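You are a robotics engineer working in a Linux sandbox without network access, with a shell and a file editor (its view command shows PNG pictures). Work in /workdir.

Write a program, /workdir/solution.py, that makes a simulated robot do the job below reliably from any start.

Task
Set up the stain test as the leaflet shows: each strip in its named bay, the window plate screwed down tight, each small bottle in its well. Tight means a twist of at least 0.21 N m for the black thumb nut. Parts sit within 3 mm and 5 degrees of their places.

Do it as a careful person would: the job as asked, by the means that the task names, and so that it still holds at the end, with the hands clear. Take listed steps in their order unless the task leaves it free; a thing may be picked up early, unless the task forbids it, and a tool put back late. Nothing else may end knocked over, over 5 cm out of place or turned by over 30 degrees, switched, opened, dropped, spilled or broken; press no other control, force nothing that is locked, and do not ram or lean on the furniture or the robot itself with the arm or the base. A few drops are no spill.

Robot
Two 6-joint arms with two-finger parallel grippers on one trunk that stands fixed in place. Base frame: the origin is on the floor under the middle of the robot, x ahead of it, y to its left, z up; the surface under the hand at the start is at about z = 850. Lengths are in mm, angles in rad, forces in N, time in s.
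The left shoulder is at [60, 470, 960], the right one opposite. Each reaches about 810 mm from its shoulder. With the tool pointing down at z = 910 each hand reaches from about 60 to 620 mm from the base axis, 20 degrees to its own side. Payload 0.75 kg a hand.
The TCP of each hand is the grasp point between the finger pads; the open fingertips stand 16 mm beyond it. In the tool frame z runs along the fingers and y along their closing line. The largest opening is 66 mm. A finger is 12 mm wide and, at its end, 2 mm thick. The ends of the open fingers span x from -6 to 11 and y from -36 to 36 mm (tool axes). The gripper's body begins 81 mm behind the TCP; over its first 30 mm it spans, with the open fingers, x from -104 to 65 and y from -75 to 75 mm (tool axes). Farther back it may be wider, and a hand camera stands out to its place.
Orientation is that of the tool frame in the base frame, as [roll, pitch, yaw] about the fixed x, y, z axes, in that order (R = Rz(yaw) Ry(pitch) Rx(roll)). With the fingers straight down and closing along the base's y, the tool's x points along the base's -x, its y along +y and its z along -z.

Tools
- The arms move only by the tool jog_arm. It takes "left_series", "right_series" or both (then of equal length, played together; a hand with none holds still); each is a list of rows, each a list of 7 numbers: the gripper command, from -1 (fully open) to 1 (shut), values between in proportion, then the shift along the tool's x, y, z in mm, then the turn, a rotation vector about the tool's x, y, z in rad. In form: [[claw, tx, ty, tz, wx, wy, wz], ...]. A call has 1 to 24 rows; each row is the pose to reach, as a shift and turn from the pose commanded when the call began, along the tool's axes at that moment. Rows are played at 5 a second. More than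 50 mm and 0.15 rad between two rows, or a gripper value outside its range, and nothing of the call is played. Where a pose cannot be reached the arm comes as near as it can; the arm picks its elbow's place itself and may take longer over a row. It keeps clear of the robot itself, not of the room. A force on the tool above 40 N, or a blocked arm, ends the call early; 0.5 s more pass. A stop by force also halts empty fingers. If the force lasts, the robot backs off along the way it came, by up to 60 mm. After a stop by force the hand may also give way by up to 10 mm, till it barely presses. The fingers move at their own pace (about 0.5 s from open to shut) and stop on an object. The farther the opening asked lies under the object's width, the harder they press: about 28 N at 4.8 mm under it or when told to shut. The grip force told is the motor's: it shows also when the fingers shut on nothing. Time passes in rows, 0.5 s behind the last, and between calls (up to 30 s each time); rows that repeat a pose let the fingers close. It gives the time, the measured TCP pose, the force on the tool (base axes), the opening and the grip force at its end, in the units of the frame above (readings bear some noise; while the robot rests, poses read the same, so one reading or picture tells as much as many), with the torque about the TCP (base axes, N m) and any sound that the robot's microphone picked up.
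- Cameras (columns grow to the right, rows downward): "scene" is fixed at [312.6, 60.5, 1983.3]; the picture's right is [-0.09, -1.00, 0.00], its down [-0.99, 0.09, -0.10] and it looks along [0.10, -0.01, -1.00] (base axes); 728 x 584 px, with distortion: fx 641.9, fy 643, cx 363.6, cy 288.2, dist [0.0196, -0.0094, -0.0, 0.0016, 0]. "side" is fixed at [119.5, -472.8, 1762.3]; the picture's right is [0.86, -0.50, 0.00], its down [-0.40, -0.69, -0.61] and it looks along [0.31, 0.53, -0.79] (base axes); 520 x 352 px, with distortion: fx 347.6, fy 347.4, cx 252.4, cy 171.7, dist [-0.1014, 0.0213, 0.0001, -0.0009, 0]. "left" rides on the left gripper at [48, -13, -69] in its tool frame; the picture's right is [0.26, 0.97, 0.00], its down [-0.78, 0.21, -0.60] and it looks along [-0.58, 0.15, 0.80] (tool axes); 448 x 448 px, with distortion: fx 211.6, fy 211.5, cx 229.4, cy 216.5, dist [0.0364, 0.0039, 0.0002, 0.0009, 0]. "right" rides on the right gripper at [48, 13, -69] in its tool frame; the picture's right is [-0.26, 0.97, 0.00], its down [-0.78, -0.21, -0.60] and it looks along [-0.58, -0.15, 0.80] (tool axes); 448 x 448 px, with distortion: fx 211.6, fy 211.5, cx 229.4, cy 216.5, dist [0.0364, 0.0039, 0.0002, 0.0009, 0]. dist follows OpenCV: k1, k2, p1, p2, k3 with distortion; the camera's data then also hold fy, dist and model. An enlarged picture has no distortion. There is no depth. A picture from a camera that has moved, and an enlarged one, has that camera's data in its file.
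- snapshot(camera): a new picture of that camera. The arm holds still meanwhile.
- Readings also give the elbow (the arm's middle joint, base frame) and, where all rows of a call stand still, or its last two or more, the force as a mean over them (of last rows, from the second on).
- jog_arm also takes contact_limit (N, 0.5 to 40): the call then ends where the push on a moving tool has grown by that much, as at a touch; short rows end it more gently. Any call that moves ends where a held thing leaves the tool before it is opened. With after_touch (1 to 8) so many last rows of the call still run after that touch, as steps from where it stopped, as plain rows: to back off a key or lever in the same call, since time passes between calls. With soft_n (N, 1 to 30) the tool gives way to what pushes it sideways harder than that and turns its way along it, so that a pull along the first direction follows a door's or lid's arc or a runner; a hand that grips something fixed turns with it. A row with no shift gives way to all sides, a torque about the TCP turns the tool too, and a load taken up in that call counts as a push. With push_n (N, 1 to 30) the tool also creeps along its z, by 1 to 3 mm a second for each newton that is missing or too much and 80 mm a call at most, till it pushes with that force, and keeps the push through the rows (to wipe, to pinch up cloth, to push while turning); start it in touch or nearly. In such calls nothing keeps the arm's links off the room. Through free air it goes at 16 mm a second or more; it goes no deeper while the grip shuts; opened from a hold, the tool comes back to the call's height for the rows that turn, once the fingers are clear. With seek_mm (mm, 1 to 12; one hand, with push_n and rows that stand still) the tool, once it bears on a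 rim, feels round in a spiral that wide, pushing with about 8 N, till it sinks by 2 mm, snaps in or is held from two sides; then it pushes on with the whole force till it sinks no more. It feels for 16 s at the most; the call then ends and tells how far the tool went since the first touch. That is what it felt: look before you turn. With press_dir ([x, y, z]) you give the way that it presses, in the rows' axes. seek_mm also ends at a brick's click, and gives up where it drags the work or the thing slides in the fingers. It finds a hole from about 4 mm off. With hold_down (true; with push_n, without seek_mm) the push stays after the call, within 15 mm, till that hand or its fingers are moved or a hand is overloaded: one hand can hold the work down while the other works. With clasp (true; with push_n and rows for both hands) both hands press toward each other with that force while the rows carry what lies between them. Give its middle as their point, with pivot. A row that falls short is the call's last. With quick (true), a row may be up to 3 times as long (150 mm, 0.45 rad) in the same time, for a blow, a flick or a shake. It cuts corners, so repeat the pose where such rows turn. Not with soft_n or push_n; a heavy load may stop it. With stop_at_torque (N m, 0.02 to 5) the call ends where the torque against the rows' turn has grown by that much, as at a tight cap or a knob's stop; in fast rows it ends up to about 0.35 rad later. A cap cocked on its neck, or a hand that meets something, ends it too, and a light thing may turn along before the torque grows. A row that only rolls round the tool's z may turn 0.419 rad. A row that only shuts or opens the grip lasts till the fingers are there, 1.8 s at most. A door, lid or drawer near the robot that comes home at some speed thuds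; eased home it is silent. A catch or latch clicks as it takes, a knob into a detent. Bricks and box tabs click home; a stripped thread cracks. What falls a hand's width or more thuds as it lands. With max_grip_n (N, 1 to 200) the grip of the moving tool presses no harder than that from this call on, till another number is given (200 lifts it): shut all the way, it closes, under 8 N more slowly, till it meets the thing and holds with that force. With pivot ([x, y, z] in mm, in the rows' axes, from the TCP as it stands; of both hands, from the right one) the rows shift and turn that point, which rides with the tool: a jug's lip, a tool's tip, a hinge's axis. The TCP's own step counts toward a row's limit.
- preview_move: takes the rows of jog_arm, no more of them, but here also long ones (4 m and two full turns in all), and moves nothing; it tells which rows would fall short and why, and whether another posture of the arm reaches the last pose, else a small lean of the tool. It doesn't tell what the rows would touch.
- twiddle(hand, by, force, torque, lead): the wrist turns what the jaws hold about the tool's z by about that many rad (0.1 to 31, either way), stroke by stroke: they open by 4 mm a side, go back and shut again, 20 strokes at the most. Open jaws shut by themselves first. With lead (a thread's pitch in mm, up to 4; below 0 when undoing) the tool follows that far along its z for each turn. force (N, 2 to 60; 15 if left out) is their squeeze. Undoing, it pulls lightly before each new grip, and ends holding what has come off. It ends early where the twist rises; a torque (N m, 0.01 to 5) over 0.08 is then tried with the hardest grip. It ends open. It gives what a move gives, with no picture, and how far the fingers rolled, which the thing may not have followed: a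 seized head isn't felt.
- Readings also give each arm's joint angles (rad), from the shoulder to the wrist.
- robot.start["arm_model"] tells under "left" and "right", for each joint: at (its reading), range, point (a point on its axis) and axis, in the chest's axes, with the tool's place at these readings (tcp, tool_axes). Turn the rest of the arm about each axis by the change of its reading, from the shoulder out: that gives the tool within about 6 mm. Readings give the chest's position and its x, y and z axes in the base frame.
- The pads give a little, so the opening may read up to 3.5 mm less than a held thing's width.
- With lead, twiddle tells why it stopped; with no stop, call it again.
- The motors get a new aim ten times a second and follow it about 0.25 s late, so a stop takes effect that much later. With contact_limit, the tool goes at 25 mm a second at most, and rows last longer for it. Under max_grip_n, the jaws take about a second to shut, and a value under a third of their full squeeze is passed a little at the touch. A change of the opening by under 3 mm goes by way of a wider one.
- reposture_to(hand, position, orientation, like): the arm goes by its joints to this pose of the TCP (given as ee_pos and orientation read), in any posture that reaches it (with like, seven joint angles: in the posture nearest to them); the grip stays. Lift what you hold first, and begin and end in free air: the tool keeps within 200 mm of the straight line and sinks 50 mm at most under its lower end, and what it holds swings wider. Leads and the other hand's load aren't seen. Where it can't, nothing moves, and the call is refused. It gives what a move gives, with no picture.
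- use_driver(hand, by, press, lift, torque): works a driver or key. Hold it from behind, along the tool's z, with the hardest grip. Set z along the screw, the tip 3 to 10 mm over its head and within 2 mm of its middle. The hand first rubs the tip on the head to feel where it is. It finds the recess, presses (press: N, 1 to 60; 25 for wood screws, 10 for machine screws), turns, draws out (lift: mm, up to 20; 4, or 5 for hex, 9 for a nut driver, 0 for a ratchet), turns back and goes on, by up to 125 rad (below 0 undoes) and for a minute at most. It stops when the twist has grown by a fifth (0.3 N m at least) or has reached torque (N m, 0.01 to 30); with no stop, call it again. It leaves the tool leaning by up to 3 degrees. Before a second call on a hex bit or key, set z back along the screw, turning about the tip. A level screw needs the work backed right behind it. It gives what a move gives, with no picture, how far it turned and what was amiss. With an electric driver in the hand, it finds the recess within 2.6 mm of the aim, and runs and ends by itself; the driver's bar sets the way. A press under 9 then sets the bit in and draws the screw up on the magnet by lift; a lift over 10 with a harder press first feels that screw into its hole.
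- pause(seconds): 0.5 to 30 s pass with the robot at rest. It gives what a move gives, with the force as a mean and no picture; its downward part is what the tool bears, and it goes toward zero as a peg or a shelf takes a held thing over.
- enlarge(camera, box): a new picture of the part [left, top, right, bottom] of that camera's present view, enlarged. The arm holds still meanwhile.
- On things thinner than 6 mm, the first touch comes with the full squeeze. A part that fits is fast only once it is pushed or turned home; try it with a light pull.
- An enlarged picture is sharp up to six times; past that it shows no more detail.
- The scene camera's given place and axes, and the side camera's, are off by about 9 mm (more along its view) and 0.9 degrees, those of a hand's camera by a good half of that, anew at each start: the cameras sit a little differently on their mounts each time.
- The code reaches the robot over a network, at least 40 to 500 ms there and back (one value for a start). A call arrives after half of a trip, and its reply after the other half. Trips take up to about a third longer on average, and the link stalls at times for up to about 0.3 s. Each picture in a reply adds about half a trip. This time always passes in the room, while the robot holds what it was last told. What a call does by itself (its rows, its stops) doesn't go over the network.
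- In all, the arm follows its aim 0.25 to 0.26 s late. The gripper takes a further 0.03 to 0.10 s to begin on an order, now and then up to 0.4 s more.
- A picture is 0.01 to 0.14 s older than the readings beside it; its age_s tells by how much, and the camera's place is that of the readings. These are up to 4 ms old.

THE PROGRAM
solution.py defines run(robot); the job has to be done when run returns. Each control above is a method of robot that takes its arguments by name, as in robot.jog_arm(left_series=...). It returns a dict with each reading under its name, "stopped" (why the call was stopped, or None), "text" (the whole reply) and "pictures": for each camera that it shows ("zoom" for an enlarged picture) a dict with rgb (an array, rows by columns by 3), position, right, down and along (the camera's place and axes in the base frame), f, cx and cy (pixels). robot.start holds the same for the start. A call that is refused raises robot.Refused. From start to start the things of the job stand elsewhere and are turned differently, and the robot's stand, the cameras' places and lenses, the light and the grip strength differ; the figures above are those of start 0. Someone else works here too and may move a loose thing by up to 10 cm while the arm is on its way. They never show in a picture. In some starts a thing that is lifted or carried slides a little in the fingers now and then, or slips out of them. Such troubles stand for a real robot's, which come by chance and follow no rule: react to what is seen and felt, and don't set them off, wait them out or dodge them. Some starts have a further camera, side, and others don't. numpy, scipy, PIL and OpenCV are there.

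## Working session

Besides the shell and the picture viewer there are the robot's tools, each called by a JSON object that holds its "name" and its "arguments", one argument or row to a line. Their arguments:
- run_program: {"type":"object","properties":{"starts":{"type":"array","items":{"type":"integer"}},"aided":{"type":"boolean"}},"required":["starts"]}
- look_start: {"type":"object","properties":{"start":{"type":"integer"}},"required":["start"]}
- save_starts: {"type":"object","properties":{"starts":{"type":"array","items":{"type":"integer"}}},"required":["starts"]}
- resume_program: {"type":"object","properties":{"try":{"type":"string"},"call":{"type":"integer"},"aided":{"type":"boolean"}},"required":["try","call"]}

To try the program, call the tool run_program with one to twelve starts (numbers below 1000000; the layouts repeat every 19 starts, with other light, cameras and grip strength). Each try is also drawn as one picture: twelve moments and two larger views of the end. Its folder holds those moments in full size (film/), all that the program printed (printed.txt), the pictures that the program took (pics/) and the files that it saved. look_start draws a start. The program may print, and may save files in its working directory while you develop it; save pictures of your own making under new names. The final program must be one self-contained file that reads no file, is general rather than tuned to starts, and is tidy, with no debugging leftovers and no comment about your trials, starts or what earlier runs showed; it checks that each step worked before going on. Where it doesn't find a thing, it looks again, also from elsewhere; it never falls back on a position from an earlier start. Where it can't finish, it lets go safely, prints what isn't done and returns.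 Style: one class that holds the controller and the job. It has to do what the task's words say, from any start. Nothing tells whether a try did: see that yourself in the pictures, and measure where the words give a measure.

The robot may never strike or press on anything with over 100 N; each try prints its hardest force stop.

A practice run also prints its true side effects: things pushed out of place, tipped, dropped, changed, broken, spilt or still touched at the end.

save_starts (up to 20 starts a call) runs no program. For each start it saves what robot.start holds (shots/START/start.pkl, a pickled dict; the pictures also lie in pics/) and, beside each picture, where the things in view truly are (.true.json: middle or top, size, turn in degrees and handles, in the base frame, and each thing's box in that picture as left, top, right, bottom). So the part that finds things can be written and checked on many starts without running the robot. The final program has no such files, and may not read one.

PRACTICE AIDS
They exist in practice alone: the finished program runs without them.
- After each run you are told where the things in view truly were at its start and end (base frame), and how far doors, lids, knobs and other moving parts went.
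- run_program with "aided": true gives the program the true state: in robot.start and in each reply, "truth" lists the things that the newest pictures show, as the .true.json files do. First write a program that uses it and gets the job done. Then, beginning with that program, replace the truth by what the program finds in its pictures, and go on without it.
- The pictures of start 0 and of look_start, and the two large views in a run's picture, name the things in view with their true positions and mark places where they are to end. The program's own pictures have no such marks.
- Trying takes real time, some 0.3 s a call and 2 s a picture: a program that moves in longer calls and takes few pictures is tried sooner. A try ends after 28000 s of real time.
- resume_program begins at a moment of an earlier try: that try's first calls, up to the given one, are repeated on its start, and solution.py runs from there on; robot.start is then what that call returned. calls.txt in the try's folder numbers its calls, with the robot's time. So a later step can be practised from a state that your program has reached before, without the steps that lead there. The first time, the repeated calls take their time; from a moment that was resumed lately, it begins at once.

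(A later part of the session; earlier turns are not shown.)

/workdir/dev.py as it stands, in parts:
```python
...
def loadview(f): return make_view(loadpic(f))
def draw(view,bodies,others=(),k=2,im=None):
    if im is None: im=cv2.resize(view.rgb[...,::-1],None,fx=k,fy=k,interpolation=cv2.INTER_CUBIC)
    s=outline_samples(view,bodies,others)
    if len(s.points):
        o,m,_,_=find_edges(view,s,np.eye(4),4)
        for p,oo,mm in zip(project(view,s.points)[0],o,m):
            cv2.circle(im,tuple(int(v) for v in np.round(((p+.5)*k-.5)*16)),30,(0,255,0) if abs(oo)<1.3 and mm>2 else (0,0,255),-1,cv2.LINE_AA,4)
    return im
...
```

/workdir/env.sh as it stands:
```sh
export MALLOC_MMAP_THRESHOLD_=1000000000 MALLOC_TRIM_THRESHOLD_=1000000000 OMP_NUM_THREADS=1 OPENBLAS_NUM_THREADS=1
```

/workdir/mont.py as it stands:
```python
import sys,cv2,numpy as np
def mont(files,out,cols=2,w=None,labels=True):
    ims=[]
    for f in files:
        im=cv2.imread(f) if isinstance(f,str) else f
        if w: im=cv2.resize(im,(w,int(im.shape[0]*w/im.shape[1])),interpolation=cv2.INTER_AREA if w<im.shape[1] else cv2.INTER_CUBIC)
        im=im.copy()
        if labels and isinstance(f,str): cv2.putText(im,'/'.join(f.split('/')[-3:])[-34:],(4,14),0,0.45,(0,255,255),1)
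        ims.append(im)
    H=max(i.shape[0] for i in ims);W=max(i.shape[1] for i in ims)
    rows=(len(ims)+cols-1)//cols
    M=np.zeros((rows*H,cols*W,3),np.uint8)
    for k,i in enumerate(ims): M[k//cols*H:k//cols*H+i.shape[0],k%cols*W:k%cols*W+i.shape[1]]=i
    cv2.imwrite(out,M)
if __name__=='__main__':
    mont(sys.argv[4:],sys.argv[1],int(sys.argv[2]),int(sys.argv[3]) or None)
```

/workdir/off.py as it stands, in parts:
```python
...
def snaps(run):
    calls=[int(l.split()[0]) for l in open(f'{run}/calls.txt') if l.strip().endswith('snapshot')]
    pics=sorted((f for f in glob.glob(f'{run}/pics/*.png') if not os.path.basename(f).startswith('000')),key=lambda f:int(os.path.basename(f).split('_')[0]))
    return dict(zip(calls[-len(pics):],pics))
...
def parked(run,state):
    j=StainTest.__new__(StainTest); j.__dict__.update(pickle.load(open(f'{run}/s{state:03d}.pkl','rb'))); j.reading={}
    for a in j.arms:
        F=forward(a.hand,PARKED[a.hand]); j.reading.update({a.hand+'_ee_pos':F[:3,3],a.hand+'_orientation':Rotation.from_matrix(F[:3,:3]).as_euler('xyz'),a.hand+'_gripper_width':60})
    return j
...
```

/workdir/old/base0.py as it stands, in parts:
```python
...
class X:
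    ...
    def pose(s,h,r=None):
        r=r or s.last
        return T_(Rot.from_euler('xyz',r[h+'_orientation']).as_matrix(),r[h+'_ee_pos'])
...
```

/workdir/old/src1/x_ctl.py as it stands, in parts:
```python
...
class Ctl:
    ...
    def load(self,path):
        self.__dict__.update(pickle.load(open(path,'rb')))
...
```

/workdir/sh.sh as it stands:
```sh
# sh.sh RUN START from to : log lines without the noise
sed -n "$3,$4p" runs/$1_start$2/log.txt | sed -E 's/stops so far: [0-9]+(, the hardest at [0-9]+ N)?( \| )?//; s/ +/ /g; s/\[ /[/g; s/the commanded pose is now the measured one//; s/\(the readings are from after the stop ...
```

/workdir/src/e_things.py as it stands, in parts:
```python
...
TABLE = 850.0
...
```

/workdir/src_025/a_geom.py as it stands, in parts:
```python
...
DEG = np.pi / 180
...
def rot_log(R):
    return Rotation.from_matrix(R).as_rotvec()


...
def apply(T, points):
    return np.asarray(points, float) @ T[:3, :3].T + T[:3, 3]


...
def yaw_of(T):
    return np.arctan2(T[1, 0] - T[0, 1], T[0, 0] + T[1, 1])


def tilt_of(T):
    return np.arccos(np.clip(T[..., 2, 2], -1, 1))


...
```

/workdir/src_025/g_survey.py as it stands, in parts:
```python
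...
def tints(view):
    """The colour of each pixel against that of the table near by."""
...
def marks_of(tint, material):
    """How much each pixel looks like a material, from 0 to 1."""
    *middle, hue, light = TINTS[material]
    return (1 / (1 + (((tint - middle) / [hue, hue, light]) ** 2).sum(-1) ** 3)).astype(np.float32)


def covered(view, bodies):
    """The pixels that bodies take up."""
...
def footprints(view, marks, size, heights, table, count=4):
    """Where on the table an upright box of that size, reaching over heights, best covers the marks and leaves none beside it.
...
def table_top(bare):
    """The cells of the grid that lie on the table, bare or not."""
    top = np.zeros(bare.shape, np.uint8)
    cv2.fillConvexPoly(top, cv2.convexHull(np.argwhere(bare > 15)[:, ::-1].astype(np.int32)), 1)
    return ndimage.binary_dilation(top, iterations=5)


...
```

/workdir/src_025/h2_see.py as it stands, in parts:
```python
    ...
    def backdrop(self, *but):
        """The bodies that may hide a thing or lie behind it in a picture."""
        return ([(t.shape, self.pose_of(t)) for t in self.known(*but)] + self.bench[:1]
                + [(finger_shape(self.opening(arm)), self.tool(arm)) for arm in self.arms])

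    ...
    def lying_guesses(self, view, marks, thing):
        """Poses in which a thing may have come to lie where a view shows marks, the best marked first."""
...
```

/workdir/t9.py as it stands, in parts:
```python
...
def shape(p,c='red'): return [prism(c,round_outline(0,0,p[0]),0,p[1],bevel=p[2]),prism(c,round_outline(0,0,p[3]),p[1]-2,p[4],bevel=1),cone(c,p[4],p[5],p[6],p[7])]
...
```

```bash
cd /workdir; . ./env.sh; python - <<'E'
from off import *
for run in sorted(glob.glob('runs/025_start*')):
    d=pickle.load(open(sorted(glob.glob(run+'/s*.pkl'))[2],'rb')); calls=[l.split()[-1] for l in open(run+'/calls.txt')]
    print(run[9:],[ (a.given_mount[:3,3],rot_log(a.given_mount[:3,:3])/DEG) for a in d['arms']],calls.count('pause'),calls.count('snapshot'))
for s in (0,10):
    st=pickle.load(open(f'shots/{s}/start.pkl','rb')); print(st['right_ee_pos'],st['right_orientation'],st['pictures']['right']['position'],st['pictures']['right'].get('age_s'))
E
cat runs/025_start10/pics/000_right.json | head -c 600
```

```text
start0 [(array([ 47.74, -13.03, -69.98]), array([-31.2 , -23.93,  72.39])), (array([ 48.5 ,  12.59, -70.43]), array([-25.85, -33.26, 100.72]))] 48 162
start10 [(array([ 48.31, -12.84, -70.01]), array([-31.2 , -24.01,  72.56])), (array([ 47.95,  13.3 , -70.86]), array([-25.67, -33.32, 100.9 ]))] 140 260
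start12 [(array([ 47.44, -12.52, -69.87]), array([-31.13, -23.85,  72.45])), (array([ 47.64,  12.54, -70.33]), array([-25.63, -33.24, 100.89]))] 5 124
start14 [(array([ 48.1 , -12.37, -70.07]), array([-31.09, -23.95,  72.53])), (array([ 47.23,  12.73, -70.8 ]), array([-25.66, -33.26, 100.85]))] 3 124
start15 [(array([ 47.77, -12.17, -70.07]), array([-31.16, -24.03,  72.5 ])), (array([ 47.06,  12.59, -71.13]), array([-25.58, -33.35, 100.86]))] 5 120
start16 [(array([ 48.36, -12.93, -70.3 ]), array([-31.22, -23.95,  72.41])), (array([ 48.09,  13.33, -70.9 ]), array([-25.75, -33.3 , 100.72]))] 71 203
start17 [(array([ 47.77, -12.03, -70.2 ]), array([-31.31, -23.93,  72.45])), (array([ 46.75,  12.51, -70.72]), array([-25.74, -33.34, 100.84]))] 15 149
start18 [(array([ 47.26, -12.37, -70.17]), array([-31.18, -23.88,  72.48])), (array([ 48.12,  11.67, -70.99]), array([-25.72, -33.32, 100.87]))] 40 155
start5 [(array([ 50.56, -13.36, -68.39]), array([-31.11, -24.05,  72.51])), (array([ 47.73,  13.08, -70.44]), array([-25.7 , -33.45, 100.87]))] 21 138
start6 [(array([ 48.01, -12.33, -70.31]), array([-31.21, -24.  ,  72.43])), (array([ 47.35,  13.17, -70.99]), array([-25.78, -33.35, 100.7 ]))] 47 167
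start8 [(array([ 47.67, -12.07, -70.27]), array([-31.1 , -23.98,  72.52])), (array([ 47.18,  11.95, -71.11]), array([-25.55, -33.38, 100.82]))] 40 179
start9 [(array([ 47.92, -12.19, -70.12]), array([-31.04, -23.97,  72.49])), (array([ 47.07,  12.92, -71.08]), array([-25.63, -33.41, 100.82]))] 112 222
[281.8, -67.4, 1077.3] [-3.129, -0.007, -3.142] [ 233.8  -53.9 1147.9] 0.09
[353.7, -222.6, 1078.4] [-3.135, -0.007, -3.138] [ 306.2 -209.  1149.5] 0.024
{"position": [306.2, -209.0, 1149.5], "right": [0.2538, 0.9672, -0.0074], "down": [0.7807, -0.2003, 0.5919], "along": [0.5709, -0.156, -0.8061], "f": 211.6, "cx": 229.4, "cy": 216.5, "fy": 211.5, "dist": [0.0364, 0.0039, 0.0002, 0.0009, 0], "model": "radial", "age_s": 0.024}
```

```bash
cd /workdir; sed -n '168,186p' runs/025_start10/log.txt | grep -E 'settle' | cut -c1-120; rm -f v/a.png; python mont.py v/a.png 3 430 runs/025_start10/d{284_plank,293_plank,302_load,321_load,455_load,471_load}.jpg
```

```text
#277 t388  settle 2 [ 0.1  0.2 -1.5  0.1  0.3  0.1] bias [  0 -28 -15   5   1  -1]
#285 t394  settle 1 [-0.6 -0.   2.7  0.2 -0.1 -0.2] bias [  0 -34 -11   5  -2   1]
#294 t401  settle 1 [-0.2 -0.1 -1.5 -0.1  0.1 -0. ] bias [  0 -33 -10   5  -2   2]
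#307 t411  settle 5 [ 0.1  1.   1.8  0.  -0.2 -0. ] bias [ -2 -39  -6   8   2   0]
#336 t451  settle 5 [-0.  -0.5 -1.7 -0.1  0.2  0.1] bias [ -1 -32  -8   6  -5   2]
```

View /workdir/v/a.png

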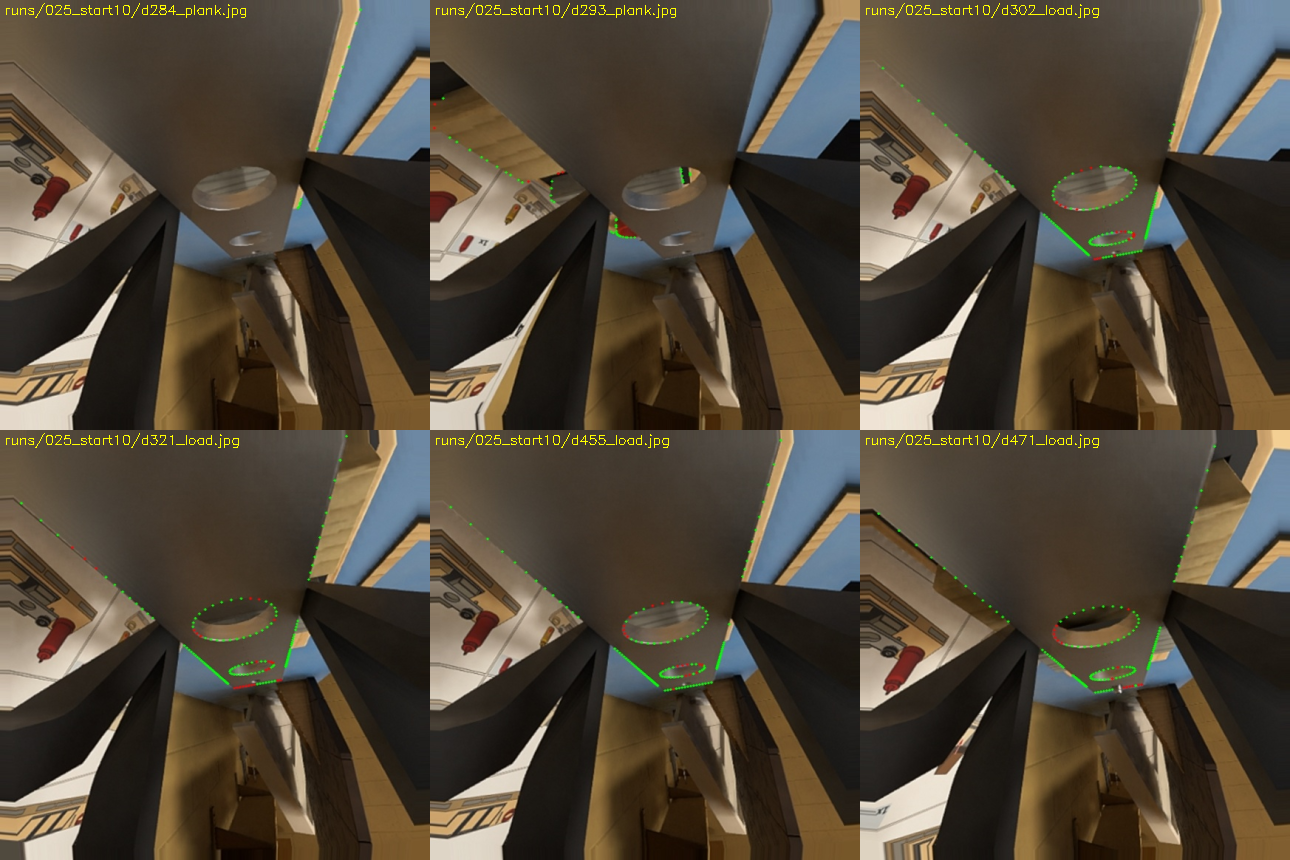

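```bash
cd /workdir; ls runs/025_start10/pics | grep -c true; for f in runs/02[35]_start*/log.txt; do echo $f $(grep -E 'PLAN window' $f | tail -1 | grep -oE '(left|right) n. c[0-9.]+ lean -?[0-9]+') $(grep -E 'MISFIT window' $f | sed -E 's/.*MISFIT window +//; s/TRUE //; s/ y-?[0-9]+//; s/, /,/g' | tr '\n' '|'); done | sed 's/runs.//; s/.log.txt//' | cut -c1-220
```

```text
0
023_start0
023_start1 right n1 c7.1 lean 30 0.3 3.2 [0,-1,74] t1|0.4 -0.5 [0,-1,70] t0|
023_start10 0.5 7.9 [1,-1,78] t0|2.0 6.6 [1,-1,78] t1|
023_start11 right n1 c3.4 lean 30 1.0 7.4 [-1,-1,78] t0|0.7 -0.3 [-1,0,70] t0|
023_start15 left n1 c2.6 lean 15 1.2 7.2 [-1,1,78] t0|1.3 8.3 [-1,1,78] t1|1.5 22.8 [2,0,80] t6|0.5 3.1 [0,1,73] t1|0.7 -0.1 [0,1,70] t0|
023_start2 right n1 c5.7 lean 30 0.6 3.2 [0,0,73] t0|1.0 -0.3 [0,0,70] t0|
023_start3 left n1 c5.8 lean 35 0.9 3.5 [0,1,74] t0|1.1 -0.4 [0,1,70] t0|
023_start4 right n1 c3.1 lean 20 0.4 2.6 [0,-1,73] t0|0.9 0.1 [0,-1,70] t0|
023_start5 right n1 c4.4 lean 20 0.5 6.7 [0,-1,74] t2|0.8 3.4 [0,-1,74] t2|
023_start6 1.8 7.8 [-1,-1,78] t0|1.1 6.3 [-1,-1,78] t1|
023_start7 left n1 c7.4 lean 35 0.7 6.8 [0,0,74] t1|0.6 -0.1 [0,0,70] t0|
023_start8
025_start0 left n1 c4.6 lean 35 0.5 2.8 [-1,0,72] t1|0.8 -0.1 [-1,0,70] t0|
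025_start10 right n1 c6.3 lean 35 3.4 22.1 [3,-1,92] t2|4.8 22.4 [4,-1,92] t2|5.6 22.3 [4,-1,92] t1|3.6 22.0 [2,-1,92] t1|1.3 7.8 [-1,-1,78] t0|0.6 8.9 [-1,-1,78] t0|1.0 7.8 [1,0,74] t2|0.6 -0.1 [1,0,70] t0|
025_start12 left n1 c3.2 lean 20 1.0 -0.3 [-1,1,70] t0|1.1 -0.1 [-1,1,70] t0|
025_start14 right n1 c5.2 lean 30 127.5 -52.1 [-127,10,18] t0|0.7 -0.7 [-1,-1,70] t0|1.1 -0.1 [-1,-1,70] t0|
025_start15 left n1 c2.2 lean 15 0.2 2.4 [0,1,73] t0|0.3 0.0 [0,0,70] t0|
025_start16 right n1 c8.8 lean -35 1.2 0.7 [0,-1,70] t0|0.6 0.2 [0,-1,70] t0|
025_start17 right n1 c6.5 lean 40 0.4 3.1 [-1,-1,73] t0|0.2 -0.1 [0,0,70] t0|
025_start18 left n1 c5.7 lean 35 0.7 2.9 [-1,1,73] t0|0.9 -0.0 [-1,1,70] t0|
025_start5 right n1 c2.7 lean 20 0.8 2.5 [0,-1,73] t0|0.7 -0.1 [0,-1,70] t0|
025_start6 right n1 c4.5 lean 20 1.6 4.4 [1,0,74] t1|1.0 -0.1 [1,0,70] t0|
025_start8 right n1 c3.7 lean 25 0.4 1.5 [-1,0,72] t0|0.6 -0.1 [0,0,70] t0|
025_start9 right n1 c8.3 lean -35 3.7 22.6 [4,-1,92] t1|0.8 7.3 [1,0,76] t1|0.3 0.0 [1,0,70] t0|
```

```bash
cd /workdir; grep -nE 'search thumb|PLAN thumb' runs/025_start18/log.txt | cut -c1-140; . ./env.sh; python - <<'E'
from off import *
for n in (252,253,254,256,257):
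    j=parked('runs/025_start18',n); print(n,[(t.pose[:3,3],None if t.place is None else t.place[1,3]) for t in j.nuts])
E
W=170 sh sh.sh 025 8 128 190 | grep -vE 'settle|swing|see plank'
```

```text
10:#7 t16  search thumb n (array([ 664.4, -189.2,  850. ]), 0, 0) sh1.00
11:#7 t16  search thumb n (array([578.7, 240.8, 850. ]), 0, 0) sh0.83
29:#32 t60  search thumb n (array([ 343.9, -178.3,  850. ]), 0, 0) sh0.80
54:#64 t110  search thumb n (array([578.3, 242.1, 850. ]), 0, 0) sh0.82
156:#254 t361  PLAN thumb nut None 1.0s
159:#257 t366  search thumb n (array([ 343.9, -178.3,  850. ]), 0, 0) sh0.75
161:#257 t366  PLAN thumb nut right n2 c9.4 lean 0 off 0 to [296. -69. 850.] 0.5s
169:#268 t382  PLAN thumb nut right n2 c12.1 lean 0 off 0 to [380. -48. 850.] 2.3s
179:#283 t407  PLAN thumb nut left n1 c2.9 lean 20 off -0 to [500.7 171.8 930. ] 0.2s
187:#296 t425  PLAN thumb nut left n1 c1.4 lean 20 off -0 to [500.7 171.8 930. ] 0.0s
205:#321 t453  PLAN thumb nut right n1 c6.3 lean 35 off 0 to [499.4 -78.3 930. ] 0.0s
213:#336 t473  PLAN thumb nut right n1 c3.3 lean 35 off -1 to [499.4 -78.3 930. ] 0.0s
252 [(array([ 664.37, -189.17,  850.  ]), None), (array([578.28, 242.36, 850.  ]), None)]
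253 [(array([ 664.38, -189.16,  850.  ]), None), (array([578.29, 242.12, 850.  ]), None)]
254 [(array([ 664.41, -189.17,  850.  ]), None), (array([578.23, 242.1 , 850.  ]), np.float64(125.0))]
256 [(array([ 664.4 , -189.17,  850.  ]), None), (array([578.29, 241.91, 850.  ]), np.float64(125.0))]
257 [(array([ 664.39, -189.16,  850.  ]), None), (array([ 343.86, -178.28,  850.  ]), np.float64(125.0))]
#167 t247 PLAN composite strip right n1 c2.3 lean 10 off -14 to [463.3 -93.6 890. ] 0.5s
#170 t254 see composi [2.7 2.4 0.1 0.1 -0.1 0.1] sh0.95 n100 
#175 t259 see composi [-0.7 -0. 0.1 0.3 0.1 0.3] sh0.91 n91 
#176 t260 grip 0 49.4 22.1
#179 t263 load [-0. 0.2 -0.9 -1.9 0.2 0.1] sh0.94 n87 
#179 t263 PLAN composite strip right n1 c0.7 lean 12 off -14 to [463.3 -93.6 890. ] 0.1s
Trying again: the composite strip has slipped out of the fingers.
#182 t268 grip 12.0 12.1 0.0
#187 t276 TRACK composite strip
#187 t276 STATE track
#195 t292 INSPECT composite strip 14 at [297.5 65.6 900. ] -> None sh0.35 5.5s
#210 t318 INSPECT composite strip 10 at [277.6 -23.3 900. ] -> None sh0.55 4.0s
#211 t318 search plank (array([464.7, 8.1, 844.1]), 0, 0) sh0.83
#226 t352 INSPECT composite strip 2 at [777.5 221.6 900. ] -> None sh0.21 2.6s
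#237 t376 INSPECT composite strip 2 at [777.5 221.6 900. ] -> None sh0.06 3.1s
#248 t402 TRACKED composite strip False None
Trying again: the composite strip is not to be seen.
#250 t404 TRACK composite strip
#250 t404 STATE track
#258 t420 INSPECT composite strip 14 at [294.5 62.6 900. ] -> (array([307.4, 19.6, 870.2]), 98, 0) sh0.95 5.7s
#258 t420 MISFIT composi 192.9 -19.6 TRUE [-158, 37, 34] y9 t0
#258 t420 TRACKED composite strip False TRUE [-158, 37, 34] y9 t0
#258 t420 STATE survey
#258 t420 PLAN composite strip right n1 c2.5 lean 10 off -14 to [463.5 -93.7 890. ] 0.5s
#261 t432 see composi [0.2 -0.1 1. 0.1 -0. 0.6] sh0.96 n87 
```

```bash
cd /workdir; . ./env.sh; cat > t15.py <<'E'
from off import *
run='runs/025_start18'; j=parked(run,7); v=loadview(snaps(run)[7]); v.pose=j.camera_fixes['scene']@v.pose; ti=tints(v)
im=draw(v,[(t.shape,t.pose) for t in j.nuts],[],k=2); cv2.imwrite('v/c0.png',im[250:950,300:1300])
m=marks_of(ti,'black'); cv2.imwrite('v/c1.png',cv2.resize((m*255).astype(np.uint8),None,fx=2,fy=2)[250:950,300:1300])
n=j.nuts[1]; n.pose=None
mk=m*~covered(v,j.backdrop(n)); part=n.shape[0]
print(np.array(footprints(v,mk,2*part.half[:2],TABLE+part.centre[2]+np.array([0,part.half[2]]),table_top(j.bare))))
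run='runs/025_start8'; j=parked(run,187); v=loadview(snaps(run)[187]); v.pose=j.camera_fixes['scene']@v.pose; ti=tints(v); t=j.strips[2]
ch=np.abs(v.smooth-j.last_sight.smooth).max(-1); ch=np.clip(ch/16-.5,0,1).astype(np.float32)
mk=np.where(covered(v,j.backdrop()),ch,marks_of(ti,t.material))
cv2.imwrite('v/c2.png',cv2.resize(v.rgb[...,::-1],None,fx=2,fy=2)[250:950,300:1300]); cv2.imwrite('v/c3.png',cv2.resize((mk*255).astype(np.uint8),None,fx=2,fy=2)[250:950,300:1300])
for g in j.lying_guesses(v,mk,t)[:30]: print(apply(g,t.centre),round(tilt_of(g)/DEG),round(yaw_of(g)/DEG),end=' | ')
E
python t15.py; rm -f v/a.png; python mont.py v/a.png 2 640 v/c0.png v/c1.png v/c2.png v/c3.png
```

```text
[[   0.62  347.   -177.      0.  ]
 [   0.27  584.   -147.      0.  ]
 [   0.22  587.    231.      0.  ]
 [   0.22  584.    231.      0.  ]]Traceback (most recent call last):
  File "/workdir/t15.py", line 8, in <module>
    run='runs/025_start8'; j=parked(run,187); v=loadview(snaps(run)[187]); v.pose=j.camera_fixes['scene']@v.pose; ti=tints(v); t=j.strips[2]
                                                         ~~~~~~~~~~^^^^^
KeyError: 187
```

View /workdir/v/a.png

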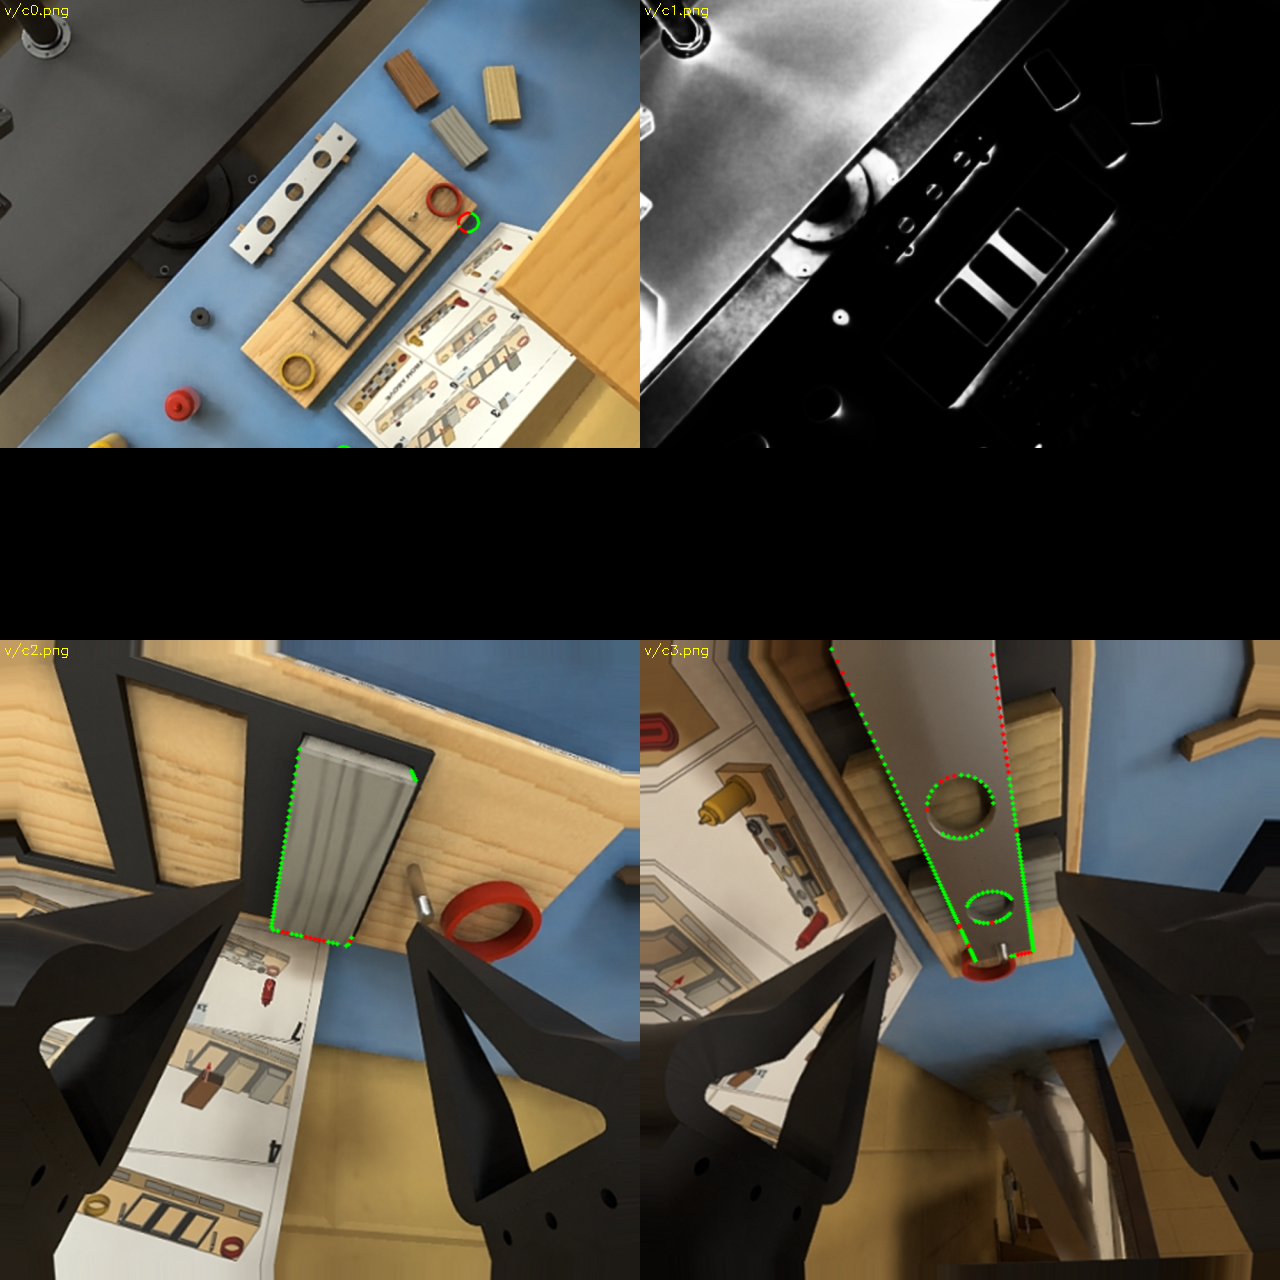

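```bash
cd /workdir; . ./env.sh; cat > t15.py <<'E'
from off import *
run='runs/025_start8'; j=parked(run,187); S=snaps(run); n=max(k for k,f in S.items() if k<=188 and 'scene' in f); print(n,{k:os.path.basename(f) for k,f in S.items() if 180<k<200})
v=loadview(S[n]); v.pose=j.camera_fixes['scene']@v.pose; ti=tints(v); t=j.strips[2]
ch=np.abs(v.smooth-j.last_sight.smooth).max(-1); ch=np.clip(ch/16-.5,0,1).astype(np.float32)
mk=np.where(covered(v,j.backdrop()),ch,marks_of(ti,t.material))
cv2.imwrite('v/c2.png',v.rgb[...,::-1]); cv2.imwrite('v/c3.png',(mk*255).astype(np.uint8)); cv2.imwrite('v/c1.png',j.last_sight.rgb[...,::-1])
for g in j.lying_guesses(v,mk,t)[:30]: print(apply(g,t.centre).round(),round(tilt_of(g)/DEG),round(yaw_of(g)/DEG),end=' | ')
E
python t15.py; rm -f v/a.png; python mont.py v/a.png 2 600 v/c1.png v/c2.png v/c3.png runs/025_start8/d195_inspect.jpg
```

```text
188 {188: '221_scene.png', 191: '224_left.png', 194: '227_left.png', 199: '233_right.png'}
[296.  78. 900.] 90 97 | [290.  78. 922.] 90 97 | [296.  78. 900.] 90 -83 | [290.  78. 922.] 90 -83 | [287. -15. 900.] 90 42 | [281. -13. 922.] 90 42 | [287. -15. 900.] 90 -138 | [281. -13. 922.] 90 -138 | [287.  72. 875.] 90 17 | [281.  72. 895.] 83 36 | [287.  72. 875.] 90 -163 | [281.  72. 895.] 97 175 | [317.  81. 875.] 90 17 | [311.  81. 897.] 90 17 | [317.  81. 875.] 90 -163 | [311.  81. 897.] 90 -163 | [299. -24. 875.] 90 137 | [293. -22. 897.] 90 137 | [299. -24. 875.] 90 -43 | [293. -22. 897.] 90 -43 | [302.  63. 862.] 0 53 | [296.  63. 884.] 0 53 | [299. -21. 862.] 0 11 | [293. -19. 884.] 0 11 | 
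```

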